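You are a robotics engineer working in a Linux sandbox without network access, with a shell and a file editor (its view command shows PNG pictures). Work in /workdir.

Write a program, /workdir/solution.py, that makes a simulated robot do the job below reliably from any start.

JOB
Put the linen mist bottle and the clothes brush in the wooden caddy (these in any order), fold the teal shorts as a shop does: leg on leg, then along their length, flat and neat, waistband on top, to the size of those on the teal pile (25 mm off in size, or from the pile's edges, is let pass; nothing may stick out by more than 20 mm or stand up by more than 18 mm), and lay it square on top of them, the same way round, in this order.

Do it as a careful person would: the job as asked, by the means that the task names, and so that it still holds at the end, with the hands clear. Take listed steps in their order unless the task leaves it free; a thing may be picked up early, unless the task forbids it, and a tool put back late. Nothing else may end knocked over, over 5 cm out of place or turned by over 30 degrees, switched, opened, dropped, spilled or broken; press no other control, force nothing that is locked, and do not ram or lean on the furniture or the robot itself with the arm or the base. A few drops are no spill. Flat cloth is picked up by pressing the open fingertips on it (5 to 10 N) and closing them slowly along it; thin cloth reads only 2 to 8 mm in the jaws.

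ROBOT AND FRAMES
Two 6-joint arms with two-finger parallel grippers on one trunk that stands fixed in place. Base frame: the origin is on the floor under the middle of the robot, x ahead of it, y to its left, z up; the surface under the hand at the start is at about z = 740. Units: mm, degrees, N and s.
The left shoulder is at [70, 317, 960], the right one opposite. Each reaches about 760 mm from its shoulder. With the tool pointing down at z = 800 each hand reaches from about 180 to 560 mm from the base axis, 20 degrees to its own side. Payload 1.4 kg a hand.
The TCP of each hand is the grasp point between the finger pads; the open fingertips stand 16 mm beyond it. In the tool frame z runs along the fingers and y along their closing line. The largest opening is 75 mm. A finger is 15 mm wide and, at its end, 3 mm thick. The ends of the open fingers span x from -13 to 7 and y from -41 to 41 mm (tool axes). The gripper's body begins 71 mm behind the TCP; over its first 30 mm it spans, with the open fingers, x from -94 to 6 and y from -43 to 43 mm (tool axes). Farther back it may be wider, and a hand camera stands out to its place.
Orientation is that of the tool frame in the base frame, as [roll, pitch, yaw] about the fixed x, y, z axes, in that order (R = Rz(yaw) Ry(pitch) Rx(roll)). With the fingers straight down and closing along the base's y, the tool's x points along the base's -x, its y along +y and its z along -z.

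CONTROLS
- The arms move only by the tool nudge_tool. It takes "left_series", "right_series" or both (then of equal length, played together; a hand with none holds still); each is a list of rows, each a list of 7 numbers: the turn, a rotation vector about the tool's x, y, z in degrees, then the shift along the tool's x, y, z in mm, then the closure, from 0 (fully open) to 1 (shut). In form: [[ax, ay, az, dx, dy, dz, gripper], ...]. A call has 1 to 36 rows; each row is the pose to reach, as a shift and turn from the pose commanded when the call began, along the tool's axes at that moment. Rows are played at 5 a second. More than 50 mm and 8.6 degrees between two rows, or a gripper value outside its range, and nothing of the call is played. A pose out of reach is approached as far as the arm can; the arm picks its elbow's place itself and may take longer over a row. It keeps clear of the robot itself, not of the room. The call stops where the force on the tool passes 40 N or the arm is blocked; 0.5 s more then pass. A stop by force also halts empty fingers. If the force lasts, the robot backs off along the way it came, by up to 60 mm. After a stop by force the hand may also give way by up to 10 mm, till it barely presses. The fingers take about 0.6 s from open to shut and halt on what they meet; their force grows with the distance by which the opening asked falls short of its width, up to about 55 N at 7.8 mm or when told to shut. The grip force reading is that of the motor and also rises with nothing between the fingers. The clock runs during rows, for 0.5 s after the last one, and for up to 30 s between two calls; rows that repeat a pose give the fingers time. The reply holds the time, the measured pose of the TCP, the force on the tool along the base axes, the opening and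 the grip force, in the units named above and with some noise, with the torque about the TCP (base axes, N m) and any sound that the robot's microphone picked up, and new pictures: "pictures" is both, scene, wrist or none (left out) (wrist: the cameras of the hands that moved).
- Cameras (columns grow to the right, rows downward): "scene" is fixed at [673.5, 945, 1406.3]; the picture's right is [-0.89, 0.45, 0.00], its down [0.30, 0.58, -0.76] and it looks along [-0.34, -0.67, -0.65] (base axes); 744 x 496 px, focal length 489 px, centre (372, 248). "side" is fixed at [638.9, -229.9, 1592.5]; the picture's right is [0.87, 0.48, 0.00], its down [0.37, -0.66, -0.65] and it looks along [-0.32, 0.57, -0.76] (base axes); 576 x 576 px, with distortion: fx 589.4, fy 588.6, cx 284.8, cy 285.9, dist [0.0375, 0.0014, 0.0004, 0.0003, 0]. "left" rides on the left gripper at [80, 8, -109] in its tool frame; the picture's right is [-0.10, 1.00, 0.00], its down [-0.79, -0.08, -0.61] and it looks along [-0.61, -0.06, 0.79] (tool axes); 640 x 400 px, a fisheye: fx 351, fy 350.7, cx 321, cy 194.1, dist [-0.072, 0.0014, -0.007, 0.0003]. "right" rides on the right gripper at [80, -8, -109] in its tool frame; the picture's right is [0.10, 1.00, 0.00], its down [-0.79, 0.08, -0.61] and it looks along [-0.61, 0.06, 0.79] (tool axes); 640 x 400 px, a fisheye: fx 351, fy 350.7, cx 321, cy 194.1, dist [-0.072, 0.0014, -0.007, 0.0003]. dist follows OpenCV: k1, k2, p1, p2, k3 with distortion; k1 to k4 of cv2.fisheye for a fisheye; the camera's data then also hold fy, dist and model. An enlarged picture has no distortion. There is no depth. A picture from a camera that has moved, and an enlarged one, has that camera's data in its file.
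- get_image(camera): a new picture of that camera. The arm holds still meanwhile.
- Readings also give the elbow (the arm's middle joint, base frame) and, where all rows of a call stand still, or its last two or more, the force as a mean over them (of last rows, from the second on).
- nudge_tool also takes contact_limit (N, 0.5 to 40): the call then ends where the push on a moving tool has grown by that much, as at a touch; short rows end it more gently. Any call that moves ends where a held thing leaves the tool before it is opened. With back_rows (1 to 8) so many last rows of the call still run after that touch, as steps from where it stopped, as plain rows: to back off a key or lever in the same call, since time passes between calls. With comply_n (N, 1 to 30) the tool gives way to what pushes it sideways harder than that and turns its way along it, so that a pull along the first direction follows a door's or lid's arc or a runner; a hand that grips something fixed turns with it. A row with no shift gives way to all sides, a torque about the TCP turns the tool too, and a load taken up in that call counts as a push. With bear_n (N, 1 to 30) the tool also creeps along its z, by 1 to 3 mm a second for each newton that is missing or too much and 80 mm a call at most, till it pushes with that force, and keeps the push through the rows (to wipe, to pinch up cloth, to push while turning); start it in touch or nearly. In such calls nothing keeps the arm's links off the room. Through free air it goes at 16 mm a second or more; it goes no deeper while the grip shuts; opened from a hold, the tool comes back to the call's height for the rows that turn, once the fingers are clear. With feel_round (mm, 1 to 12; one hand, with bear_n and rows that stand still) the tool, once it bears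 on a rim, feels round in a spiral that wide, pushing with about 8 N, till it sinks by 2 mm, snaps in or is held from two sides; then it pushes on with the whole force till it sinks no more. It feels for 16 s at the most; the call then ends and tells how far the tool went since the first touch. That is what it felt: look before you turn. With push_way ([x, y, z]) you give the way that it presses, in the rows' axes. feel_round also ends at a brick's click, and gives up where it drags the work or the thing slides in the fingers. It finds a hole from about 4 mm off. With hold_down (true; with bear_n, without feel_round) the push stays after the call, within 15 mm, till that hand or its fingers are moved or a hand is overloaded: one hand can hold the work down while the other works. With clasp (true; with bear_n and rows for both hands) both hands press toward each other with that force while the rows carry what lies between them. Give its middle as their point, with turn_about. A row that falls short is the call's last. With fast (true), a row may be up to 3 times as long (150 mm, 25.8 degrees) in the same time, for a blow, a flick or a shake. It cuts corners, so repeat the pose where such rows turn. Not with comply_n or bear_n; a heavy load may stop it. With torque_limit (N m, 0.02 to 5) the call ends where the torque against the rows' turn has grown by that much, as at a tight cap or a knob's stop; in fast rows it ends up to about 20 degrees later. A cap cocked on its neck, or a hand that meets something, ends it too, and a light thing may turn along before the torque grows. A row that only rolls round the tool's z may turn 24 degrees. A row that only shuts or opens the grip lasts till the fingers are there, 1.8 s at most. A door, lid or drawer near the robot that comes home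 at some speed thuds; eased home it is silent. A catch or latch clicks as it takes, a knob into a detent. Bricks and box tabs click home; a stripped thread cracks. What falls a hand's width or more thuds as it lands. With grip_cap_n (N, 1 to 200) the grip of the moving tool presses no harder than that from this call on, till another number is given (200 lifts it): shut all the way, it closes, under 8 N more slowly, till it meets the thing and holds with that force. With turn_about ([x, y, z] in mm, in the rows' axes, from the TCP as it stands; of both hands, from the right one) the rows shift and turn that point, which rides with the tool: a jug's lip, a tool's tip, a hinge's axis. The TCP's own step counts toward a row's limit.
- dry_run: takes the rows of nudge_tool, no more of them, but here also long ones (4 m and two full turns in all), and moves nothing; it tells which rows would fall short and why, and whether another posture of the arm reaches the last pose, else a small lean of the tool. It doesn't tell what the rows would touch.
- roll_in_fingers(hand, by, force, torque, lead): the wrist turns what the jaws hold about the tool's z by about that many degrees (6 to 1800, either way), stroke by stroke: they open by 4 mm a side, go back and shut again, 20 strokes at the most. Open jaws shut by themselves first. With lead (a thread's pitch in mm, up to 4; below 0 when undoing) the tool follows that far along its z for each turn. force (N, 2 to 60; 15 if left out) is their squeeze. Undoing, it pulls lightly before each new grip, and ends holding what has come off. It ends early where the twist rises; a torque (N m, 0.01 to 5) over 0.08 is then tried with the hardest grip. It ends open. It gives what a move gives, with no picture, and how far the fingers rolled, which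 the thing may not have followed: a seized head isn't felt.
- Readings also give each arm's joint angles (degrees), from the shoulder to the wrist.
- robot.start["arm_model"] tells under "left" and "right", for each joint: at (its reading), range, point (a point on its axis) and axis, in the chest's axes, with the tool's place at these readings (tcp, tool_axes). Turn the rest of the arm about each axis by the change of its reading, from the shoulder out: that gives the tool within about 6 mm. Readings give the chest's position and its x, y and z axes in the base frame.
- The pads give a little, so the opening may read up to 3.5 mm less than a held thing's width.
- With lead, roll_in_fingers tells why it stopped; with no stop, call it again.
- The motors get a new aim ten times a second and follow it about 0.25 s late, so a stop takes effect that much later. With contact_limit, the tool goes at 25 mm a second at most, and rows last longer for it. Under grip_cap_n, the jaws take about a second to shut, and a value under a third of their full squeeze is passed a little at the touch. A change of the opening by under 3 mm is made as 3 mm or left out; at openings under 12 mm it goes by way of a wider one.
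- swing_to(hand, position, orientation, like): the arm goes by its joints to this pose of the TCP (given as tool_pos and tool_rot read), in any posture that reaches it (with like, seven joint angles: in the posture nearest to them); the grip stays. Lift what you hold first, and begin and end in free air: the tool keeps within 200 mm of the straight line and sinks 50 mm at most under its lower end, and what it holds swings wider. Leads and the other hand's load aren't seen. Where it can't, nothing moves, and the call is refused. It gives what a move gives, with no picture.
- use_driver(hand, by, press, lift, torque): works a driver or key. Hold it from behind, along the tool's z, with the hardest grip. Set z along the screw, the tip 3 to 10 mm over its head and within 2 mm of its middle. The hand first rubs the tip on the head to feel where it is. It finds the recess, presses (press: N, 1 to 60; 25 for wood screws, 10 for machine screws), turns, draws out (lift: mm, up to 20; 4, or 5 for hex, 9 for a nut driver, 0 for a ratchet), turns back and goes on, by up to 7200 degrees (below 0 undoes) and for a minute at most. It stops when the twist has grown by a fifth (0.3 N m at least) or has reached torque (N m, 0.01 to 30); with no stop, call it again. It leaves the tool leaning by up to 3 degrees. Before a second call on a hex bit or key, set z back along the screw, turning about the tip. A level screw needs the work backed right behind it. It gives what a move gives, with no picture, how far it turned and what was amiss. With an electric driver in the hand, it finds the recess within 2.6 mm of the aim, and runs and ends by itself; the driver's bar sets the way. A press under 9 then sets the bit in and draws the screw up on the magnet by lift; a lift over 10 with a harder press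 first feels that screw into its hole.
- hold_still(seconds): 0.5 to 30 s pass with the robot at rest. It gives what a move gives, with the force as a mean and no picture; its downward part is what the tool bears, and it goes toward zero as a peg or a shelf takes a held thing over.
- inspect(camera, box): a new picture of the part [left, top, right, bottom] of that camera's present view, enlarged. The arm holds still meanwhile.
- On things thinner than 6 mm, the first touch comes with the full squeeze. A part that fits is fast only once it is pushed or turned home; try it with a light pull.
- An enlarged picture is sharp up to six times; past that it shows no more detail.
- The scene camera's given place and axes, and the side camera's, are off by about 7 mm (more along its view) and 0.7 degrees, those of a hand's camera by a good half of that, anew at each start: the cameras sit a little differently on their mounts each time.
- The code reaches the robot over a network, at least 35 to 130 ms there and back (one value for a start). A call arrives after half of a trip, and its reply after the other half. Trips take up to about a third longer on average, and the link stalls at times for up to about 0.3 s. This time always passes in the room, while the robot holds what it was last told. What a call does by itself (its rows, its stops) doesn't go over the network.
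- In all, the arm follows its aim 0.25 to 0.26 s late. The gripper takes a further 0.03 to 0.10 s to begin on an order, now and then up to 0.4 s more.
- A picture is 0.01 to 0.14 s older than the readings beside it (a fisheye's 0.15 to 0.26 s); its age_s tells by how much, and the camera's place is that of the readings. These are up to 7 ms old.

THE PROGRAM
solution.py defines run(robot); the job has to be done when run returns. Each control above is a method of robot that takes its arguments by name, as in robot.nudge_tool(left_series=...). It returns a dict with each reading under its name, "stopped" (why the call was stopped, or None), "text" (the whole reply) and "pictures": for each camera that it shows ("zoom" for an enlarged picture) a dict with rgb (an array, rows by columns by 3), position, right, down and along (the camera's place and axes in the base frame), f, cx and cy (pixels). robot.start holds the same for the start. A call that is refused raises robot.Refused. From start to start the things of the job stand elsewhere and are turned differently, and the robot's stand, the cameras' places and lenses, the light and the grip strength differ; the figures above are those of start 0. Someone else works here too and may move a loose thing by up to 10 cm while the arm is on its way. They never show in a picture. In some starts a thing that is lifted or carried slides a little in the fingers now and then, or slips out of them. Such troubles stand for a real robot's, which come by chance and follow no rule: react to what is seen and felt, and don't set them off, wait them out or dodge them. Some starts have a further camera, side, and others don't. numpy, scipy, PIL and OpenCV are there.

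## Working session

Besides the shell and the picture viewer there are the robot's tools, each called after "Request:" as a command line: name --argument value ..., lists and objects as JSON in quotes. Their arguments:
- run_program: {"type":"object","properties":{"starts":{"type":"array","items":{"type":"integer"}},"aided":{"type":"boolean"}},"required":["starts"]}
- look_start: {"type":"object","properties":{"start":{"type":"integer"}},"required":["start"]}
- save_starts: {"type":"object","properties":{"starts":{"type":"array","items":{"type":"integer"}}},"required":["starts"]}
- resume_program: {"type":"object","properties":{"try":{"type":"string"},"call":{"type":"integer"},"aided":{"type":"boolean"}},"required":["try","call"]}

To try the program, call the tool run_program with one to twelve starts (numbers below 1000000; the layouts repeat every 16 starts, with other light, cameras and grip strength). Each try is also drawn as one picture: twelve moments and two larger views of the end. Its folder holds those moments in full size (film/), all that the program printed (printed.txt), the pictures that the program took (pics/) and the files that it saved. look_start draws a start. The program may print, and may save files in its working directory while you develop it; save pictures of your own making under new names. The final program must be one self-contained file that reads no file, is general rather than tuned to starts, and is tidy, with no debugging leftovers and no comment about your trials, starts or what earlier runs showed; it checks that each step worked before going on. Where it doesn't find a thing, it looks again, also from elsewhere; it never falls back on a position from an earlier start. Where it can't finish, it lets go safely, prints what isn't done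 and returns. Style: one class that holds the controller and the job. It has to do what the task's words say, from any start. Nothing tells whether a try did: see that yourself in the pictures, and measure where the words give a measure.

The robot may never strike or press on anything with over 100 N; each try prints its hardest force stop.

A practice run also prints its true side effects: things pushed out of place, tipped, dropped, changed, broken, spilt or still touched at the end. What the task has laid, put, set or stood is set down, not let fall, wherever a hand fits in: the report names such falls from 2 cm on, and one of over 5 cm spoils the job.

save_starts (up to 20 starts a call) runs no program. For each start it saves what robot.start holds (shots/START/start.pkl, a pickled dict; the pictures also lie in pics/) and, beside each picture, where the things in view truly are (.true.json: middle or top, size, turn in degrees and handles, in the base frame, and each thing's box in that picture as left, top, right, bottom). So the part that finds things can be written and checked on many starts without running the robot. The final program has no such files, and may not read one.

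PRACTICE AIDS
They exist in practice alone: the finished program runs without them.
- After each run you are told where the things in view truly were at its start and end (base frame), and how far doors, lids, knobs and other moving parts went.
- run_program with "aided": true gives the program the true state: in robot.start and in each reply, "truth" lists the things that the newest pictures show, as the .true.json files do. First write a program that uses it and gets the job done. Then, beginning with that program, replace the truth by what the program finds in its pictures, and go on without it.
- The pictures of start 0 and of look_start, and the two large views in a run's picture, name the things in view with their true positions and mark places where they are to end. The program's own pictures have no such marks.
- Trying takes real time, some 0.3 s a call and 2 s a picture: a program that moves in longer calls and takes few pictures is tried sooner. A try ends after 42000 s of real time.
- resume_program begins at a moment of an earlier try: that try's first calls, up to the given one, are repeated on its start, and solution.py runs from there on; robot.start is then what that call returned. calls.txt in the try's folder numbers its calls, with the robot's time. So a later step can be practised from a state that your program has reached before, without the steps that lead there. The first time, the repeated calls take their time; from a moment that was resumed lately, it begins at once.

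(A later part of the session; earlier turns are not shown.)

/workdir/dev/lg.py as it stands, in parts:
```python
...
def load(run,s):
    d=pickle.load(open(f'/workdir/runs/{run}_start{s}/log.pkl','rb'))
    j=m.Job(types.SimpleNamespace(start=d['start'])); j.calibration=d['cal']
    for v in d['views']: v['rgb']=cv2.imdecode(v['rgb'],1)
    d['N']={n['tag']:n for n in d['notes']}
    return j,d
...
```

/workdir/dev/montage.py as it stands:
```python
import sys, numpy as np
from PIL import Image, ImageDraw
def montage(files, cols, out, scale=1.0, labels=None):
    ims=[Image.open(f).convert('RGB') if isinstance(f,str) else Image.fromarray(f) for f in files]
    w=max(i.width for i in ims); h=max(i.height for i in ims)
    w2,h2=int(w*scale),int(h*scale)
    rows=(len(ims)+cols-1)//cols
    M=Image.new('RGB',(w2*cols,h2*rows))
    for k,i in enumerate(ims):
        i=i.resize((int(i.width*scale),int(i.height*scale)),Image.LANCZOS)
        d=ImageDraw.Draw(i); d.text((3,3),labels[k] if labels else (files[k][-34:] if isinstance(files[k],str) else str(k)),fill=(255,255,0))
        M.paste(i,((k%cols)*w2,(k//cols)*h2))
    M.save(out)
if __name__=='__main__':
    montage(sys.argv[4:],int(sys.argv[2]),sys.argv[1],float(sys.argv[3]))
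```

```bash
cd /workdir; cat src/f_things.py src/g_fold.py src/h_run.py
```

```text
    # ---- the bottle and the brush ----

    def seek(self, find):
        """Look for a thing from one lookout after the other. Returns the views that show it."""
        views = []
        for lookout in OVER_THINGS:
            views.append(self.look(LEFT, *lookout))
            for some in (views[-1:], views):
                if find(some):
                    return some
        return []

    def seek_caddy(self):
        """Find the caddy, and measure it and what stands in it from close by."""
        for _ in range(3):
            roughly = self.find_caddy(self.seek(self.find_caddy))
            if roughly:
                yaw = self.bearing(roughly[0])
                view = self.look(LEFT, at_level(roughly[0] - 90 * way(yaw), TABLE + 185), yaw, 5)
                self.caddy = self.find_caddy([view])
                self.watched = self.find_caddy([self.look(RIGHT, *WATCH)])
                if self.caddy and np.linalg.norm(self.caddy[0] - roughly[0]) < 30:
                    bottle = self.find_bottle([view])
                    self.bottle = bottle[0] if bottle and self.in_caddy(bottle[0]) else None
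                    return
        raise RuntimeError("the caddy was not found")

    def caddy_moved(self):
        """Look at the caddy with the free hand, and take note if it has been moved."""
        seen = self.watched and self.find_caddy([self.look(RIGHT, *WATCH)])
        if not seen:
            return False
        shift, spin = seen[0] - self.watched[0], nearest_heading(seen[1] - self.watched[1], 0, 90)
        print("   watch", shift, spin)
        if np.linalg.norm(shift) < 14 and abs(spin) < 14:
            return False
        if self.bottle is not None:
            self.bottle = self.caddy[0] + shift + turn(spin * UP) @ (self.bottle - self.caddy[0])
        self.caddy, self.watched = (self.caddy[0] + shift, self.caddy[1] + spin), seen
        return True

    def in_caddy(self, points, margin=0):
        middle, heading = self.caddy
        return ((np.abs((points - middle) @ way(heading)) < CADDY[0] / 2 + margin)
                & (np.abs((points - middle) @ way(heading + 90)) < CADDY[1] / 2 + margin))

    def bearing(self, point):
        """The azimuth at which the left arm reaches for a point."""
        return azimuth(point - self.arms[LEFT]["points"][0])

    def room(self):
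        """Where in the caddy the next thing goes, and the heading of the hand that puts it there:
        the bottle in a far corner, the brush in the lane beside the bottle."""
        middle, heading = self.caddy
        yaw = nearest_heading(heading, self.bearing(middle) - 12, 90)
        ahead, left = way(yaw), way(yaw + 90)
        along, across = np.array(CADDY[:2])[::1 if round((yaw - heading) / 90) % 2 == 0 else -1] / 2 - CADDY_WALL
        if self.bottle is None:
            place = middle + (along - BOTTLE / 2 - 9) * ahead + (across - BOTTLE / 2 - 10) * left
            return place, self.bearing(place)
        aside = (self.bottle - middle) @ left
        lane = min((abs(aside) - BOTTLE / 2 - across) / 2, BRUSH[1] / 2 + 11 - across)
        return middle - (along - BRUSH[0] / 2) / 4 * ahead + np.copysign(1, aside) * lane * left, yaw

    def hold_for(self, thing, middle, heading):
        """Yaw and forward swing of a hand that gets to a thing and can also set it down level."""
        room = at_level(self.room()[0], middle[2])
        tool = self.forward(LEFT, self.joints_for(LEFT, room, pointing(self.bearing(room))))[1]
        needed = np.clip(np.degrees(np.arccos(-tool[2, 2])) + 3, 20 if thing == "bottle" else 36, 45)
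        yaws = (self.bearing(middle) - np.array([0, 30, 60]) if thing == "bottle"
                else [nearest_heading(heading, self.bearing(middle) - 20, 180)])
        for lean in np.arange(needed, -10, -10):
            for yaw in yaws:
                tool = pointing(yaw, lean)
                way_in = middle - 12 * way(self.bearing(middle)) + np.outer([-110, -64, -24, TIP], tool[:, 2])
                if self.passable(LEFT, way_in, tool):
                    return yaw, lean
        raise RuntimeError(f"the {thing} is out of reach")

    def pick_up(self, views, find, middle, tool, width):
        """Take hold of a thing if a last look from close by shows it still there. Tells whether it is held."""
        before = middle - 64 * tool[:, 2]
        self.swing(LEFT, at_level(before, TABLE + 190), tool)
        self.move(LEFT, before, grip=0)
        close = self.view(LEFT)
        again, both = find([close]), find([*views, close])
        self.note("before"); print("   again", again, both)
        if again and both and np.linalg.norm((again[0] - middle)[:2]) < 20:
            if self.move(LEFT, at_level(both[0], middle[2]) + TIP * tool[:, 2], speed=120):
                self.move(LEFT, grip=1, grip_cap_n=30)
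                if abs(self.gap(LEFT) - width) < 7:
                    return True
        self.let_go(0)
        return False

    def let_go(self, grip):
        """Open the left hand this far and draw it back and up."""
        self.move(LEFT, grip=grip, grip_cap_n=200)
        back = self.goal[LEFT][0] - 70 * self.goal[LEFT][1][:, 2]
        self.follow([{LEFT: (back, self.goal[LEFT][1], grip)},
                     {LEFT: (at_level(back, TABLE + 190), self.goal[LEFT][1], 0)}])

    def lower(self, tip):
        """Lower the left hand towards a place till it meets something. Returns how far above the
        place that is. A touch counts when it is felt twice, as the joints' friction can feign one."""
        above = np.inf
        for _ in range(6):
            done = self.move(LEFT, tip, speed=25, contact_limit=14)
            last, above = above, self.pose(LEFT)[0][2] - tip[2]
            print("   lower", round(above, 1), (self.reading["stopped"] or "")[50:130])
            if done or above < 12 or last - above < 3:
                break
        return above

    def set_down(self, height, lean, width):
        """Carry the held thing to its room in the caddy and set it down. Tells whether it was
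        held all the way."""
        def held():
            return self.gap(LEFT) > width - 10

        clear, inward = CADDY[2] + 14, 0
        for _ in range(5):
            self.move(LEFT, at_level(self.goal[LEFT][0], height + clear + TIP * self.goal[LEFT][1][2, 2]), speed=120)
            self.caddy_moved()
            place, yaw = self.room()
            tool = pointing(yaw, lean)
            tip = at_level(place + inward * way(azimuth(self.caddy[0] - place)), height) + TIP * tool[:, 2]
            path = [tip + clear * UP]
            if self.bottle is not None and np.linalg.norm(path[0] - self.goal[LEFT][0]) > 25:
                # The brush comes up its lane from behind, so as to keep clear of the bottle.
                path.insert(0, path[0] - 110 * way(yaw))
            if held() and (not self.follow([{LEFT: (point, tool, 1)} for point in path], speed=150) or self.caddy_moved()):
                continue
            self.note("over")
            if not held() or self.lower(tip) < 20:
                break
            inward += 8
        self.note("down")
        arrived = held()
        self.let_go(1 - (width + 10) / OPENING)
        return arrived

    def stow(self, thing, find, height, width):
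        """Put a thing in the caddy; it is held at this height, where it has this width."""
        put = False
        for _ in range(6):
            self.seek_caddy()
            if thing == "bottle" and self.bottle is not None:
                return
            views = self.seek(find)
            found = find(views)
            self.note(thing); print("   found", found, self.caddy, self.bottle)
            if not found:
                if put and thing == "brush":
                    return
                break
            middle = at_level(found[0], height)
            yaw, lean = self.hold_for(thing, middle, found[1])
            print("   hold", round(yaw), round(lean))
            put = self.pick_up(views, find, middle, pointing(yaw, lean), width) and self.set_down(height, lean, width)
        raise RuntimeError(f"the {thing} is not in the caddy")

    # ---- the shorts ----

    def fold_leg_on_leg(self, shorts):
        """Take the shorts by their centre line, let both legs hang together and lay them down."""
        heading, hem, crotch, waist, _ = shorts
        ahead, left = way(heading), way(heading + 90)

        # The left hand lifts the crotch, which stands the inner edges of both legs face to face.
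        self.rest(RIGHT)
        seam, slanted = hem + 77 * ahead, pointing(heading - 10, 0, 38)
        self.swing(LEFT, at_level(crotch + 20 * ahead, TABLE + 75), pointing(heading))
        self.swing(RIGHT, at_level(seam - 62 * left, TABLE + 106), slanted)
        self.move(LEFT, at_level(crotch + 20 * ahead, TABLE + 16), grip=0.42)
        self.pinch(LEFT)
        self.note("crotch")
        self.move(LEFT, at_level(crotch + 50 * ahead, TABLE + 83), pointing(heading, -6), speed=100)
        self.catch_up()

        # The right hand takes both edges near the hem, the left hand goes on to the waistband.
        self.follow([{RIGHT: (at_level(seam - 24 * left, TABLE + 76), slanted, 0.15)},
                     {RIGHT: (at_level(seam + P["bite"] * left, TABLE + 26), slanted, 0.15)}], speed=150)
        self.move(RIGHT, grip=1)
        self.note("seam", RIGHT)
        self.move(LEFT, at_level(crotch + 45 * ahead, TABLE + 42), pointing(heading, -6, -10), speed=150)
        self.move(LEFT, grip=0.6)
        reaching = pointing(heading, 42)
        self.follow([{LEFT: (at_level(crotch + 60 * ahead + 8 * left, TABLE + 85), pointing(heading, -6, -18), 0.6)},
                     {LEFT: (at_level(crotch + 130 * ahead + 15 * left, TABLE + 115), pointing(heading, 0, -15), 0.25)},
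                     {LEFT: (at_level(waist - 62 * ahead, TABLE + 98), reaching, 0.25)},
                     {LEFT: (at_level(waist - 22 * ahead, TABLE + 23), reaching, 0.25)}], speed=170)
        self.pinch(LEFT)
        self.note("waist", LEFT)

        span = np.linalg.norm(waist - hem) - 58

        def held(tip, yaw, roll=30, slack=0, slant=0, droop=-4):
            level = np.sqrt((span - slack) ** 2 - droop ** 2)
            return {RIGHT: (tip, pointing(yaw, 0, slant), 1),
                    LEFT: (tip + level * way(yaw) - droop * UP, turn(-roll * way(yaw)) @ pointing(yaw, 42), 1)}

        self.follow([held(at_level(seam - 15 * ahead, TABLE + 59), heading, 10, 7, 32)], speed=150)
        self.catch_up()

        # A brisk, nearly level start makes the hanging ends trail as they touch the table.
        stroke = [held(np.array([270 + y / 10, y, TABLE + z]), yaw, slant=slant, droop=droop) for y, z, yaw, slant, droop in (
            (-170, 315, 18, 0, 65), (-170, 280, 18, 0, 77), (-60, 255, 18, 0, 77), (50, 220, 18, 7, 75),
            (130, 135, 15.5, 14, 38), (190, 65, 13, 14, 13), (235, 16, 11, 12, -4))]
        self.follow([held(np.array([262, 20, TABLE + 174]), 12, 30, 0, 12), stroke[0]])
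        self.reading = self.robot.hold_still(seconds=1.5)
        self.follow(stroke[1:2], speed=60)
        self.note("hang")
        self.follow(stroke[2:], speed=700, fast=True)
        self.note("laid")
        self.follow([{hand: (*self.goal[hand][:2], 0.55) for hand in HANDS}])
        ways = {LEFT: ([0, 25, 35], [0, 40, 70], [-10, 40, 140]), RIGHT: ([0, 18, 25], [0, 5, 60], [-10, -50, 130])}
        self.follow([{hand: (self.goal[hand][0] + ways[hand][step], self.goal[hand][1], grip) for hand in HANDS}
                     for step, grip in enumerate((0.55, 0.55, 0))])

    def pleat(self, hand, spot, heading, swing, least):
        """Pinch the cloth up into a pleat that runs across the heading, till the jaws hold
        at least this thickness."""
        yaw = heading - 90
        while self.joints_for(hand, at_level(spot, TABLE), pointing(yaw, swing))[5] > self.arms[hand]["range"][5, 1] - 8:
            yaw += 2
        self.swing(hand, at_level(spot, TABLE + 80), pointing(yaw, swing))
        for more in (0, 2, 4):
            self.move(hand, at_level(spot, TABLE + 28), grip=1 - P["opening"] / OPENING)
            self.pinch(hand, P["force"] + more)
            self.note("pleat", hand)
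            if self.gap(hand) + 0.035 * self.reading[hand + "_gripper_force"] > least:
                break
            self.move(hand, grip=0.1)
        return self.pose(hand)[0]

    def fold_onto_pile(self, halved, pile):
        """Take the shorts by both ends of the cross fold, let the halves hang together, lay them
        down aslant over the pile's corner with the waistband on top, and turn them square."""
        corner, heading, cloth = halved
        ahead, left = way(heading), way(heading + 90)
        below = P["below"]
        width = np.percentile(cloth[np.abs(cloth[:, 0] - below) < 6, 1], 99)
        tip = self.pleat(LEFT, corner - below * ahead - 22 * left, heading, 40, 4)
        other = self.pleat(RIGHT, corner - (below + P["skew"]) * ahead - (width - P["inset"]) * left, heading, -25, 6.8)
        span = np.linalg.norm((tip - other)[:2]) + P["taut"]

        def held(tip, yaw, z, rolls=(30, 30), swing=P["rswing"]):
            tip = at_level(tip, z)
            tools = [turn(-roll * way(yaw + 90)) @ pointing(yaw - 90, ahead) for roll, ahead in zip(rolls, (42, swing))]
            return {LEFT: (tip, tools[0], 1), RIGHT: (tip - span * way(yaw + 90), tools[1], 1)}

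        def reach(hand, point):
            return np.linalg.norm((point - self.arms[hand]["points"][0])[:2])

        self.follow([held(tip, heading, TABLE + 80, (0, 0), -20)], speed=150)
        self.catch_up()
        self.note("lifted", RIGHT)
        end = pile[0] + P["u"] * way(pile[1]) - P["v"] * way(pile[1] + 90)
        stop, high, low = end + P["pull"] * way(pile[1]) - P["shift"] * way(pile[1] + 90), P["high"], P["low"]
        for stroke, yaw in ((stroke, pile[1] + more) for stroke in range(P["stroke"], 220, -10) for more in range(P["least"], 66, 3)):
            start = stop + stroke * way(yaw)
            if reach(LEFT, start) < 750 and reach(RIGHT, start - span * way(yaw + 90)) < P["reach"]:
                break
        rolls = np.interp(stop[0], [290, 350], [5, 25]), 30
        print("plan", end.round(), round(pile[1], 1), round(yaw), stroke, "span", round(span), "width", round(width))
        self.follow([held(tip + 70 * ahead - 60 * left, heading, TABLE + 240, (15, 15), 0), held(start, yaw, high)])
        self.reading = self.robot.hold_still(seconds=P["wait"])
        self.note("hang2", RIGHT); self.tellp("hang2")
        self.follow([held(start + share * (stop - start), yaw, np.interp(share, [0, P["s2"], 1], [high, high - P["d2"], low]),
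                          (np.interp(share, [0.5, 1], [30, rolls[0]]), 30))
                     for share in np.linspace(0, 1, 15)[1:]], speed=230)
        self.note("laid2", RIGHT); self.tellp("laid2")
        last = pile[1] - P["lag"]
        self.follow([held(stop + np.interp(now - last, [0, P["arc"]], [P["shift"], 0]) * way(pile[1] + 90), now, low - 2, rolls,
                          np.interp(now - last, [0, 25], [P["fswing"], P["rswing"]]))
                     for now in np.linspace(yaw, last, int((yaw - last) / 3.2) + 2)[1:]])
        self.note("swung", RIGHT); self.tellp("swung")
        self.follow([held(end, pile[1] + P["final"], low - 2, rolls, P["fswing"])], speed=100)
        self.note("turned", RIGHT); self.tellp("turned")
        ahead, left = way(pile[1]), way(pile[1] + 90)
        self.follow([{hand: (*self.goal[hand][:2], 0.7) for hand in HANDS}])
        ways = {LEFT: (35 * UP - 15 * ahead + 30 * left, 110 * UP - 15 * ahead + 100 * left),
                RIGHT: (40 * UP - 28 * ahead, 110 * UP - 40 * ahead)}
        self.follow([{hand: (self.goal[hand][0] + ways[hand][step], self.goal[hand][1], 0.7) for hand in HANDS}
                     for step in (0, 1)], speed=120)
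        self.move(LEFT, grip=0)
        self.rest(LEFT)

    def flatten(self, pile):
        """Press the cross fold flat with the shut fingertips."""
        corner, heading, _, _ = pile
        self.move(RIGHT, grip=1)
        tops = []
        for along, across in [(P["pu"], across) for across in range(265, 0, -40)] + [(P["pu"] - 8, across) for across in range(15, 280, 38)] + [(255, 22), (252, 185)]:
            spot = corner + along * way(heading) - across * way(heading + 90)
            self.follow([{RIGHT: (at_level(spot, TABLE + z), pointing(heading), 1)} for z in (95, 55)])
            self.press(RIGHT, 12); z = self.pose(RIGHT)[0][2]
            self.move(RIGHT, at_level(spot, TABLE + 95))
            self.robot.get_image(camera='right'); tops.append(f"{self.truth['teal shorts'][0]['top_z'] - 800:.0f}")
        print('TOPS', *tops)
        self.move(RIGHT, at_level(spot, TABLE + 160), grip=0)

    def work(self):
        views = self.look_round(SURVEY)
        self.calibrate(views)
        self.rest(RIGHT)
        self.stow("bottle", self.find_bottle, TABLE + 72, BOTTLE)
        self.stow("brush", self.find_brush, TABLE + 21, BRUSH[1])
        self.note("stowed")
        shorts = self.find_open_shorts(self.look_round(OVER_SHORTS))
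        print("shorts", np.round(np.hstack(shorts)))
        self.fold_leg_on_leg(shorts)
        halved = self.find_halved_shorts(self.look_round(OVER_SHORTS))
        self.note("halved")
        print("halved", halved[0].round(), round(halved[1], 1), halved[2].min(0).round(), halved[2].max(0).round())
        pile = self.find_pile(self.look_round({RIGHT: OVER_PILE}), halved[0])
        print("pile", np.round(np.hstack(pile)))
        self.note("pile")
        self.fold_onto_pile(halved, pile)
        self.move(RIGHT, grip=0)
        self.look_round({RIGHT: OVER_PILE[:1]})
        self.note("released")
        self.swing(RIGHT, at_level(pile[0] - 250 * way(pile[1] + 90), TABLE + 130), pointing(pile[1]))
        self.flatten(pile)
        self.look_round({RIGHT: OVER_PILE})
        self.note("end")
```

```bash
cd /workdir; cat dev/tail.py dev/var.py dev/x5.py dev/x4.py dev/mk2.sh dev/t21.py dev/t12.py dev/lg.py
```

```text
import types, sys, os, pickle, time, traceback, re
np.set_printoptions(suppress=True, linewidth=200)
P = dict(shift=0, arc=18, fswing=-20, u=34, v=14, stroke=290, reach=780, least=30, below=254, skew=12, high=1005, low=790, lag=6, final=-2, pull=10, bite=-3, wait=1.0, inset=25, opening=74, force=9,
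         s2=0.45, d2=60, taut=18, pu=17, rswing=5)
START = int(os.getcwd().split('start')[-1]) if 'start' in os.getcwd() else 0


class Dev(Job):
    def __init__(self, robot):
        super().__init__(types.SimpleNamespace(start=robot.start, Refused=robot.Refused))
        self.w0 = time.time(); self.views = []; self.trail = []; self.notes = []; self.truth = {}; self.calls = 0; self.stage = 'start'
        self.seen(robot.start); self.calls = 0
        for name in ('get_image', 'nudge_tool', 'swing_to', 'hold_still', 'dry_run', 'inspect'):
            setattr(self.robot, name, self.wrap(name, getattr(robot, name, None)))

    def wrap(self, name, f):
        def call(**k):
            try: r = f(**k)
            except self.robot.Refused as e:
                print('  REFUSED', self.calls, self.stage, name, str(e)[:200]); raise
            self.seen(r); return r
        return call

    def seen(self, reply):
        self.calls += 1
        things = reply.get('truth') or []
        if reply.get('pictures'):
            for name in {t['name'] for t in things}:
                new = [t for t in things if t['name'] == name]; old = self.truth.get(name); self.truth[name] = new
                c = lambda t: np.array(t.get('centre', t.get('top')))
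                if old and name != 'teal shorts' and len(old) == len(new) and np.linalg.norm(c(old[0]) - c(new[0])) > 8: print('  MOVED', self.calls, name, c(old[0]), c(new[0]), new[0].get('yaw'), new[0].get('tilt'))
        if reply.get('stopped'): print('  STOP', self.calls, self.stage, reply['stopped'][:60])
        for k in reply:
            if 'out of reach' in k: print('  SHORT', self.calls, self.stage, k[:5], reply[k][:150])
        if 'left_tool_pos' in reply: self.trail.append((self.calls, {k: v for k, v in reply.items() if k not in ('pictures', 'truth', 'text', 'arm_model')}))

    def view(self, hand):
        v = super().view(hand)
        self.views.append(dict(v, rgb=cv2.imencode('.png', v['rgb'])[1], stage=self.stage, call=self.calls))
        return v

    def note(self, tag, *hands):
        self.stage = tag
        for h in hands: self.view(h)
        r = self.reading
        self.notes.append(dict(tag=tag, call=self.calls, truth=dict(self.truth), pose={h: self.pose(h) for h in HANDS}, goal=dict(self.goal), ordered=dict(self.ordered), gap={h: self.gap(h) for h in HANDS}, views=len(self.views)))
        print(tag, self.calls, 't', round(r['t']), 'w', round(time.time() - self.w0), *[f"{h[0]}{self.pose(h)[0].round().astype(int)} {self.gap(h)}/{r[h + '_gripper_force']:.0f} e{turn_vector(self.goal[h][1].T @ self.pose(h)[1]).round().astype(int)}" for h in HANDS])

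    def peek(self):
        self.robot.get_image(camera='scene'); self.tell()

    def tell(self):
        t = self.truth['teal shorts'][0]; print('TRUE', np.round(t['own_corners']).astype(int).tolist(), t['neck'], t['top_z'])

    def tellp(self, tag=''):
        t = self.truth['teal shorts'][0]; ps = self.truth['folded teal shorts']; p = max(ps, key=lambda p: p.get('centre', p.get('top'))[2])
        h = (p['yaw'] + 90 + 90) % 180 - 90; c = at_level(p.get('centre', p.get('top')), 0) - 139 * way(h) + 158.5 * way(h + 90)
        f = lambda q: [round((q - c) @ way(h)), round((q - c) @ way(h + 90)), round(q[2])]
        print('UV', tag, 'hem', *[f(np.array(q)) for q in t['own_corners'][:2]], 'waist', *[f(np.array(q)) for q in t['own_corners'][2:]], 'neck', f(np.array(t['neck'])), 'top', t['top_z'], *(['C'] + [f(np.array(q)) for q in t['corners']] if tag == 'end' else []), 'pile', c[:2].round(), round(h, 1))

    def save(self):
        pickle.dump(dict(views=self.views, trail=self.trail, notes=self.notes, cal=self.calibration, P=P, start={k: v for k, v in self.robot.start.items() if k != 'pictures'}), open('log.pkl', 'wb'))


RESUME = {}


def run(robot):
    out, sys.stdout = sys.stdout, open('log.txt', 'w', buffering=1)
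    if START in RESUME:
        d = pickle.load(open(f'/workdir/runs/{RESUME[START][0]}_start{START}/log.pkl', 'rb')); n = [n for n in d['notes'] if n['tag'] == RESUME[START][1]][-1]
        class Proxy:
            start = d['start']
            def __getattr__(s, k): return getattr(robot, k)
        job = Dev(Proxy()); job.calibration = d['cal']; job.goal = dict(n['goal']); job.ordered = dict(n['ordered']); job.truth = dict(n['truth'])
        job.old = [dict(v, rgb=cv2.imdecode(v['rgb'], 1)) for v in d['views'][:n['views']]]; job.N = {n['tag']: n for n in d['notes']}
        job.reading = job.robot.hold_still(seconds=0.5)
    else:
        job = Dev(robot)
    try:
        job.work()
    except Exception:
        traceback.print_exc(file=sys.stdout); print('CRASH', file=out)
    job.save(); sys.stdout = out

F = dict(shift=40, lag=1, final=0)
VAR = {1: F, 5: F, 7: F, 9: F, 4: F, 2: F}

def work(self):
    P.update(VAR.get(START, {}))
    views = self.look_round(SURVEY); self.calibrate(views)
    self.fold_leg_on_leg(self.find_open_shorts(views))
    halved = self.find_halved_shorts(self.look_round(OVER_SHORTS))
    self.note("halved"); self.tell()
    print("halved", halved[0].round(), round(halved[1], 1), halved[2].min(0).round(), halved[2].max(0).round())
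    pile = self.find_pile(self.look_round({RIGHT: OVER_PILE}), halved[0])
    print("pile", np.round(np.hstack(pile)))
    self.note("pile"); self.tellp('before')
    self.fold_onto_pile(halved, pile)
    self.move(RIGHT, grip=0)
    self.look_round({RIGHT: OVER_PILE[:1]})
    self.note("released"); self.tellp('released')
    self.swing(RIGHT, at_level(pile[0] - 250 * way(pile[1] + 90), TABLE + 130), pointing(pile[1]))
    self.flatten(pile)
    at = lambda u, v, z: at_level(pile[0] + u * way(pile[1]) + v * way(pile[1] + 90), z); h = pile[1]
    self.look_round({RIGHT: [(at(0, -200, 960), h, -12), (at(100, -40, 960), h - 80, -10), (at(90, -290, 960), h + 70, -10)]})
    self.note("end"); self.tellp('end')
Dev.work = work

def work(self):
    views = self.look_round(SURVEY)
    self.calibrate(views)
    self.stow("bottle", self.find_bottle, TABLE + 72, BOTTLE)
    self.stow("brush", self.find_brush, TABLE + 21, BRUSH[1])
    self.note("stowed")
Dev.work = work
#!/bin/bash
cd /workdir; cat src/[a-h]_*.py "${@:-dev/tail.py}" > solution.py; python3 -m py_compile solution.py && wc -l solution.py
import sys,re,glob,ast,numpy as np
run=sys.argv[1]
for s in sorted(int(p.split('start')[1]) for p in glob.glob(f'/workdir/runs/{run}_start*')):
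    L=open(f'/workdir/runs/{run}_start{s}/log.txt').read().split('\n'); out=[str(s)]
    T=[np.array(ast.literal_eval(l[5:l.index(']]')+2])) for l in L if l.startswith('TRUE')]
    if T: c=T[-1]; out.append(f"F1 hem{c[0,:2]-c[1,:2]} w{c[3,1]-c[2,1]}")
    out+=[re.search(r'(?:l|r)\[[^]]*\] (\S+) e[^]]*\] r\[[^]]*\] (\S+)',l).group(2 if k else 1) for k,l in enumerate(x for x in L if x.startswith('pleat'))]
    out+=[l[l.index(']')+1:].replace('span ','').replace('width ','') for l in L if l.startswith('plan')]
    out+=['tops',*[re.search(r'top (\d+)',l).group(1) for l in L if re.match('UV (rel|nosed|end)',l)]]
    print(*out)
    for l in L:
        if l.startswith('UV end'): print('    ',re.sub(r' top \S+| pile.*|,','',l[7:]))
        if l.startswith('TOPS'): print('    ',l)
        if re.search('SHORT|Error|MOVED|REFUSED',l) or ('STOP' in l and 'held thing' not in l): print('    ',l[:150])
from lg import *
run=sys.argv[1]; tag=sys.argv[2]; ims=[];lab=[]
for s in (starts(run) if len(sys.argv)<4 else map(int,sys.argv[3].split(','))):
    j,d=load(run,s); n=d['N'][tag]; V=d['views'][n['views']-3:n['views']]
    p=max(n['truth']['folded teal shorts'],key=lambda p:p['centre'][2]); h=(p['yaw']+180)%180-90; c=m.at_level(p['centre'],0)-139*m.way(h)+158.5*m.way(h+90)
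    im=top(j,V,782,-60,350,-380,110,c,h); im=np.clip(im*1.25,0,255).astype('u1'); cv2.rectangle(im,(110,72),(427,350),(255,0,0),1)
    ims.append(im); lab.append(str(s))
montage(ims,4,'m2.png',1,lab)
import pickle, types, sys, glob, numpy as np, cv2
from montage import montage
np.set_printoptions(suppress=True,linewidth=200)
m=types.ModuleType('sol'); exec(''.join(open(f).read() for f in sorted(glob.glob('/workdir/src/[a-h]_*.py'))), m.__dict__)
def load(run,s):
    d=pickle.load(open(f'/workdir/runs/{run}_start{s}/log.pkl','rb'))
    j=m.Job(types.SimpleNamespace(start=d['start'])); j.calibration=d['cal']
    for v in d['views']: v['rgb']=cv2.imdecode(v['rgb'],1)
    d['N']={n['tag']:n for n in d['notes']}
    return j,d
def starts(run): return sorted(int(p.split('start')[1]) for p in glob.glob(f'/workdir/runs/{run}_start*'))
def up(v): return v['rgb'][::-1,::-1].copy()
def top(j,V,z,x0,x1,y0,y1,org=None,head=0,sc=1):
    "top view, x up, y left; best view per pixel"
    X,Y=np.meshgrid(np.arange(x1,x0,-1/sc),np.arange(y1,y0,-1/sc),indexing='ij')
    G=(0 if org is None else m.at_level(org,0))+X[...,None]*m.way(head)+Y[...,None]*m.way(head+90); G[...,2]=z
    out=np.zeros((*X.shape,3),np.uint8); best=np.full(X.shape,1e9)
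    for v in V:
        px=j.project(v,G); im=cv2.remap(v['rgb'],px,None,cv2.INTER_LINEAR)
        ok=cv2.remap((~j.colours(v)['wood'][1]|j.colours(v)['teal'][0]|(v['rgb'].max(-1)>100)).astype(np.uint8),px,None,cv2.INTER_NEAREST)>0
        c=j.camera(v)[0]; dd=np.linalg.norm((G-c)[...,:2],axis=-1)/(c[2]-z)+100*~ok
        k=dd<best; out[k]=im[k]; best[k]=dd[k]
    return out
if __name__=='__main__':
    j,d=load(sys.argv[1],sys.argv[2]); a,b=map(int,sys.argv[3:5]); V=[v for v in d['views'] if a<=v['call']<=b]
    montage([up(v) for v in V],int(sys.argv[5]),'m2.png',float(sys.argv[6]),[f"{v['call']} {v['stage']}" for v in V])
```

```bash
cd /workdir; python3 dev/t21.py 057; ls runs/057_start1; cat runs/057_start1/printed.txt | tail -30; cd dev; python3 -c "
from lg import *
j,d=load('057',1)
for k,v in d['N']['end']['truth'].items(): print(k,v)
"; cat fake.py t15.py; nproc
```

```text
0 F1 hem[-4  4] w10 7.8/46 4.9/55  -8.8 39 270 226 272 tops 807 801
     TOPS 7 4 3 2 2 2 2 2 3 3 3 3 2 1 1 1
     hem [207 -294 775] [190 -270 773] waist [258 -185 790] [274 -165 778] neck [257 8 784] C [3 -7 786] [-6 -258 770] [207 -294 775] [257 8 784]
1 F1 hem[-8  6] w0 8.0/38 6.6/33  11.0 41 290 225 271 tops 808 802
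     TOPS 7 5 5 5 4 4 4 4 4 4 4 4 2 2 2 2
     hem [214 -299 766] [200 -302 772] waist [277 -197 791] [285 -188 775] neck [278 -4 781] C [278 -4 781] [19 -9 786] [9 -262 771] [214 -299 766]
2 F1 hem[-7  9] w5 6.7/53 6.2/53  5.9 36 290 230 278 tops 810 805
     TOPS 10 8 5 5 5 5 5 5 5 5 5 5 4 5 5 5
     hem [202 -316 767] [188 -320 772] waist [277 -210 797] [284 -205 773] neck [285 -21 776] C [285 -21 776] [27 -16 784] [3 -270 773] [202 -316 767]
3 F1 hem[-1  2] w10 8.6/58 6.4/32  7.9 44 290 228 272 tops 807 801
     TOPS 6 4 4 3 1 1 1 1 1 1 1 1 1 1 1 1
     hem [199 -291 774] [188 -288 773] waist [262 -206 790] [263 -193 774] neck [270 -11 779] C [270 -11 779] [14 -1 779] [-5 -258 779] [199 -291 774]
4 F1 hem[-2  1] w11 8.4/49 6.5/36  14.9 45 290 224 271 tops 804 799
     TOPS 4 3 -1 -1 -1 -1 -1 -1 -1 -1 -1 -1 -1 -1 -2 -1
     hem [223 -302 766] [208 -300 772] waist [290 -183 786] [291 -173 770] neck [280 14 776] C [280 14 776] [28 1 788] [17 -264 777] [223 -302 766]
5 F1 hem[-9  3] w2 8.7/37 6.6/31  -8.1 34 290 228 274 tops 806 803
     TOPS 6 3 2 2 2 2 3 3 3 3 3 2 3 3 3 3
     hem [212 -302 763] [202 -303 771] waist [284 -191 789] [284 -186 774] neck [274 4 776] C [18 -12 784] [11 -266 774] [212 -302 763] [274 4 776]
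7 F1 hem[-6  1] w0 9.5/40 5.4/57  -9.9 20 290 227 274 tops 808 803
     TOPS 7 7 8 8 9 9 9 9 9 9 9 9 9 9 9 3
     hem [209 -303 764] [198 -300 773] waist [280 -183 799] [287 -187 773] neck [282 0 775] C [25 -8 780] [12 -261 773] [209 -303 764] [282 0 775]
9 F1 hem[-1  3] w14 8.3/31 7.0/34  12.6 43 290 232 275 tops 806 805
     TOPS 6 7 7 7 7 7 7 8 8 8 8 5 4 5 5 5
     hem [227 -298 760] [216 -290 751] waist [275 -201 792] [277 -190 776] neck [269 -9 784] C [269 -9 784] [17 -13 782] [20 -273 772] [227 -298 760]
10 F1 hem[-5  6] w13 8.2/38 6.8/30  -3.2 27 290 228 274 tops 818 799
     TOPS 18 17 14 11 10 6 -1 -1 -1 -1 -1 -1 -1 -1 -1 -1
     hem [194 -282 774] [171 -276 774] waist [271 -183 794] [274 -162 778] neck [264 11 787] C [264 11 787] [-10 -3 778] [-8 -262 781] [194 -282 774]
12 F1 hem[-10  10] w0 8.6/55 6.6/26  7.7 38 290 228 273 tops 818 801
     TOPS 18 18 17 17 16 9 1 1 1 0 0 0 1 1 1 1
     hem [206 -294 773] [174 -269 773] waist [266 -199 792] [268 -190 776] neck [265 -5 780] C [265 -5 780] [6 -5 784] [-9 -267 771] [206 -294 773]
14 F1 hem[-12   6] w-1 8.7/45 6.6/38  -16.6 40 230 226 274 tops 814 805
     TOPS 13 11 8 6 6 6 6 6 6 6 6 6 5 5 5 5
     hem [210 -281 773] [187 -277 774] waist [262 -201 786] [254 -197 775] neck [257 -10 776] C [0 -15 788] [1 -268 782] [210 -281 773] [257 -10 776]
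calls.txt
film
film.png
log.pkl
log.txt
pics
printed.txt
solution.py
teal shorts [{'name': 'teal shorts', 'centre': [457.0, -396.0, 781.0], 'corners': [[573.0, -242.0, 781.0], [319.0, -292.0, 786.0], [353.0, -543.0, 771.0], [561.0, -543.0, 766.0]], 'top_z': 802.0, 'own_corners': [[561.0, -543.0, 766.0], [548.0, -549.0, 772.0], [606.0, -432.0, 791.0], [612.0, -422.0, 775.0]], 'lies_open': 0.29, 'neck': [573.0, -242.0, 781.0]}]
linen mist bottle [{'name': 'linen mist bottle', 'centre': [310.0, 467.0, 799.0], 'size': [40.0, 40.0, 118.0], 'yaw': -114.0, 'tilt': 0, 'foot_top_z': [740.0, 858.0]}]
wooden caddy [{'name': 'wooden caddy', 'top': [531.0, 526.0, 746.0], 'size': [114.0, 134.0], 'yaw': -54.0}, {'name': 'wooden caddy', 'centre': [531.0, 526.0, 757.0], 'size': [130.0, 150.0, 35.0], 'yaw': -54.0, 'tilt': 0, 'foot_top_z': [740.0, 775.0]}]
clothes brush [{'name': 'clothes brush', 'centre': [329.0, 539.0, 754.0], 'size': [90.0, 36.0, 28.0], 'yaw': -16.0, 'tilt': 0, 'foot_top_z': [740.0, 768.0]}]
folded teal shorts [{'name': 'folded teal shorts', 'centre': [463.0, -418.0, 764.0], 'size': [317.0, 278.0, 16.0], 'yaw': -80.0, 'tilt': 0, 'foot_top_z': [756.0, 772.0]}, {'name': 'folded teal shorts', 'centre': [460.0, -425.0, 748.0], 'size': [317.0, 278.0, 16.0], 'yaw': -83.0, 'tilt': 0, 'foot_top_z': [737.0, 758.0]}]
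import pickle, types, time, sys, numpy as np
from scipy.spatial.transform import Rotation as Rot
m=types.ModuleType('sol'); exec(open('/workdir/solution.py').read(), m.__dict__)
PILES={0:(556,-411,-10),1:(463,-418,10),2:(405,-412,6),3:(581,-428,7),4:(560,-382,14),5:(497,-414,-9),9:(457,-409,12),13:(528,-407,4),14:(564,-398,-18)}
def pile(s):
    c=PILES[s]; return (np.array([c[0],c[1],0])-139*m.way(c[2])+158.5*m.way(c[2]+90),c[2],278,317)
class Fake:
    Refused=KeyError
    def __init__(s):
        s.start=pickle.load(open('/workdir/shots/4/start.pkl','rb')); s.r=dict(s.start); s.r['stopped']=None; s.rows=[]; s.j=None
    def put(s,h,p,R):
        s.r[h+'_tool_pos']=p; s.r[h+'_tool_rot']=Rot.from_matrix(R).as_euler('xyz',degrees=True)
        s.r[h+'_joint angles']=np.insert(s.j.solve(h,p+16*R[:,2],R,15)[0],2,0)
    def swing_to(s,hand,position,orientation,like): s.put(hand,np.array(position),Rot.from_euler('xyz',orientation,degrees=True).as_matrix()); s.r['t']+=1.5; return dict(s.r)
    def hold_still(s,seconds): s.r["t"]+=seconds; return dict(s.r)
    def nudge_tool(s,**k):
        for h in m.HANDS:
            if h+'_series' in k:
                a=np.array([[0]*7]+k[h+'_series']); assert len(a)<=37
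                assert np.linalg.norm(np.diff(a[:,3:6],axis=0),axis=1).max()<=50,a
                Rs=Rot.from_rotvec(a[:,:3],degrees=True); assert np.degrees((Rs[:-1].inv()*Rs[1:]).magnitude()).max()<8.6
                R=Rot.from_euler('xyz',s.r[h+'_tool_rot'],degrees=True).as_matrix()
                s.put(h,s.r[h+'_tool_pos']+R@a[-1,3:6],R@Rs[-1].as_matrix()); s.r[h+'_finger_gap']=75*(1-a[-1,6]); n=len(a)-1
        s.r['t']+=.5+n/5
        return dict(s.r)
def job():
    f=Fake(); j=m.Dev(f); f.j=j; j.view=lambda h:None; return j
if __name__=='__main__':
    j=job(); A=np.array; t=time.process_time()
    j.fold_leg_on_leg((0,A([216,100,0.]),A([404,100,0.]),A([690,100,0.]),0))
    cloth=A([[a,b] for a in range(0,480,2) for b in range(0,274,2)])
    for s in (2,14):
        j.fold_onto_pile((A([730,266,0.]),0,cloth),pile(s))
    j.flatten(pile(14)); print(time.process_time()-t)
from fake import *
A=np.array
cloth=A([[a,b] for a in range(0,480,2) for b in range(0,276,2)])
for s,sh in ((2,40),(0,0),(3,40),(14,40),(14,0)):
    j=job(); j.tellp=lambda *a:None; j.gap=lambda h:max(8,j.reading[h+'_finger_gap']); m.P['shift']=sh
    j.note=lambda tag,*h:print(tag,*[m.turn_vector(j.goal[h][1].T @ j.pose(h)[1]).round().astype(int) for h in m.HANDS],round(max(np.linalg.norm(j.goal[h][0]-j.pose(h)[0]) for h in m.HANDS)),end='; ')
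    j.fold_onto_pile((A([720,328,0.]),-1,cloth),pile(s)); print()
2
```

```bash
cd /workdir; for r in 056 057; do grep -h "^pile \[" runs/${r}_start*/log.txt; done; grep -h "^halved \[" runs/057_start*/log.txt; grep -hE "^(crotch|seam|waist|hang|hang2) " runs/057_start{0,1,2,3,4,5}/log.txt | sed -E 's/ e\[[^]]*\]//g' | cut -c1-110; grep -h "UV" runs/057_start1/log.txt
```

```text
pile [ 441. -237.    0.   -9.  270.  313.]
pile [ 301. -294.    0.   11.  275.  303.]
pile [ 371. -245.    0.    8.  272.  309.]
pile [ 478. -210.    0.  -17.  265.  311.]
pile [ 250. -273.    0.    6.  277.  302.]
pile [ 424. -291.    0.    8.  266.  306.]
pile [ 385. -268.    0.   15.  270.  307.]
pile [ 383. -241.    0.   -8.  270.  299.]
pile [ 319. -222.    0.  -10.  269.  304.]
pile [ 292. -285.    0.   13.  276.  313.]
pile [ 441. -237.    0.   -9.  270.  312.]
pile [ 301. -294.    0.   11.  275.  306.]
pile [ 272. -252.    0.   -3.  274.  302.]
pile [ 371. -244.    0.    8.  272.  310.]
pile [ 478. -210.    0.  -17.  264.  310.]
pile [ 249. -273.    0.    6.  279.  303.]
pile [ 425. -291.    0.    8.  265.  305.]
pile [ 385. -267.    0.   15.  270.  306.]
pile [ 382. -241.    0.   -8.  270.  299.]
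pile [ 319. -223.    0.  -10.  270.  304.]
pile [ 292. -285.    0.   13.  275.  313.]
halved [720. 329.   0.] -0.7 [-18.  -6.] [477. 303.]
halved [721. 326.   0.] -2.2 [-18.  -5.] [479. 304.]
halved [714. 332.   0.] 0.6 [-18.  -4.] [465. 306.]
halved [715. 327.   0.] -1.9 [-21. -10.] [477. 306.]
halved [719. 332.   0.] -4.4 [-20.  -6.] [475. 306.]
halved [729. 334.   0.] -1.3 [-20.  -6.] [481. 307.]
halved [720. 328.   0.] -1.1 [-21.  -5.] [475. 303.]
halved [722. 326.   0.] -0.0 [-19.  -5.] [472. 300.]
halved [718. 332.   0.] -0.7 [-19.  -6.] [477. 304.]
halved [725. 333.   0.] -3.3 [-19.  -6.] [478. 303.]
halved [720. 332.   0.] -1.2 [-18.  -7.] [481. 304.]
crotch 45 t 48 w 194 l[422  99 742] 4.2/55 r[292  38 846] 74.9/0
seam 50 t 53 w 335 l[454  99 819] 3.9/56 r[292  99 767] 3.4/55
waist 58 t 68 w 747 l[676  96 745] 4.9/55 r[291  98 767] 3.4/55
hang 62 t 76 w 953 l[636 -49 941] 4.7/55 r[ 260 -169 1020] 3.4/55
hang2 112 t 139 w 2089 l[ 688  -89 1004] 7.3/44 r[ 829 -252  990] 4.4/55
crotch 45 t 48 w 216 l[423  99 745] 3.8/58 r[294  35 846] 74.9/0
seam 50 t 54 w 344 l[453  98 822] 3.8/58 r[294  92 767] 3.5/58
waist 58 t 74 w 934 l[678  93 745] 7.0/30 r[294  92 767] 3.5/58
hang 62 t 82 w 1121 l[635 -46 939] 7.0/30 r[ 257 -165 1025] 3.5/58
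hang2 112 t 143 w 2185 l[ 570 -151 1006] 7.3/36 r[ 710 -314  998] 6.3/32
crotch 45 t 50 w 327 l[424 100 743] 6.0/25 r[294  36 846] 75.0/0
seam 50 t 56 w 464 l[458  99 822] 4.0/53 r[294  94 765] 3.4/53
waist 58 t 69 w 764 l[679  96 746] 4.9/53 r[294  94 765] 3.4/53
hang 62 t 77 w 946 l[638 -43 941] 4.7/53 r[ 261 -167 1021] 3.4/53
hang2 112 t 135 w 2115 l[ 532 -159  996] 6.4/53 r[ 657 -334  995] 6.0/53
crotch 45 t 46 w 215 l[421 100 742] 3.8/57 r[293  37 846] 74.9/0
seam 50 t 51 w 346 l[453 100 820] 3.8/58 r[293  96 767] 3.5/58
waist 58 t 66 w 782 l[679 100 745] 5.1/58 r[292  96 767] 3.5/58
hang 62 t 74 w 994 l[634 -49 938] 4.8/58 r[ 264 -164 1020] 3.5/58
hang2 112 t 139 w 2361 l[677 -96 999] 6.7/50 r[ 829 -262  997] 6.1/29
crotch 45 t 52 w 363 l[423  98 743] 6.1/19 r[292  38 846] 74.9/0
seam 50 t 58 w 513 l[454  97 820] 3.8/58 r[291  96 767] 3.4/58
waist 58 t 83 w 1177 l[673  97 745] 4.6/58 r[291  96 766] 3.4/58
hang 62 t 90 w 1399 l[634 -50 942] 4.6/58 r[ 260 -167 1021] 3.4/58
hang2 112 t 150 w 2449 l[ 643 -109  995] 7.6/44 r[ 798 -254  990] 6.5/35
crotch 45 t 46 w 203 l[422  98 743] 4.2/53 r[294  36 846] 75.0/0
seam 50 t 52 w 345 l[452  97 820] 4.2/53 r[293  96 768] 3.4/53
waist 58 t 65 w 693 l[675  94 744] 4.9/53 r[292  96 767] 3.4/53
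hang 62 t 73 w 921 l[632 -47 940] 4.8/53 r[ 259 -167 1020] 3.4/53
hang2 112 t 133 w 2108 l[ 655 -141  994] 7.7/32 r[ 779 -319  998] 6.5/29
UV before hem [-8, 339, 742] [-1, 331, 749] waist [490, 341, 763] [486, 342, 746] neck [533, 527, 744] top 766.0 pile [ 299. -286.] 10.0
UV hang2 hem [408, -164, 818] [388, -172, 836] waist [420, -38, 781] [384, -50, 766] neck [340, 122, 777] top 1028.0 pile [ 299. -286.] 10.0
UV laid2 hem [288, -218, 741] [271, -218, 741] waist [343, -88, 760] [330, -87, 743] neck [243, 69, 744] top 819.0 pile [ 299. -286.] 10.0
UV swung hem [220, -297, 764] [208, -301, 769] waist [293, -189, 790] [291, -184, 771] neck [278, 3, 778] top 815.0 pile [ 299. -286.] 10.0
UV turned hem [213, -298, 767] [200, -302, 772] waist [286, -192, 794] [285, -187, 775] neck [277, 0, 778] top 816.0 pile [ 299. -286.] 10.0
UV released hem [214, -299, 766] [200, -302, 772] waist [286, -191, 794] [285, -187, 775] neck [277, 0, 777] top 808.0 pile [ 299. -286.] 10.0
UV end hem [214, -299, 766] [200, -302, 772] waist [277, -197, 791] [285, -188, 775] neck [278, -4, 781] top 802.0 C [278, -4, 781] [19, -9, 786] [9, -262, 771] [214, -299, 766] pile [ 299. -286.] 10.0
```

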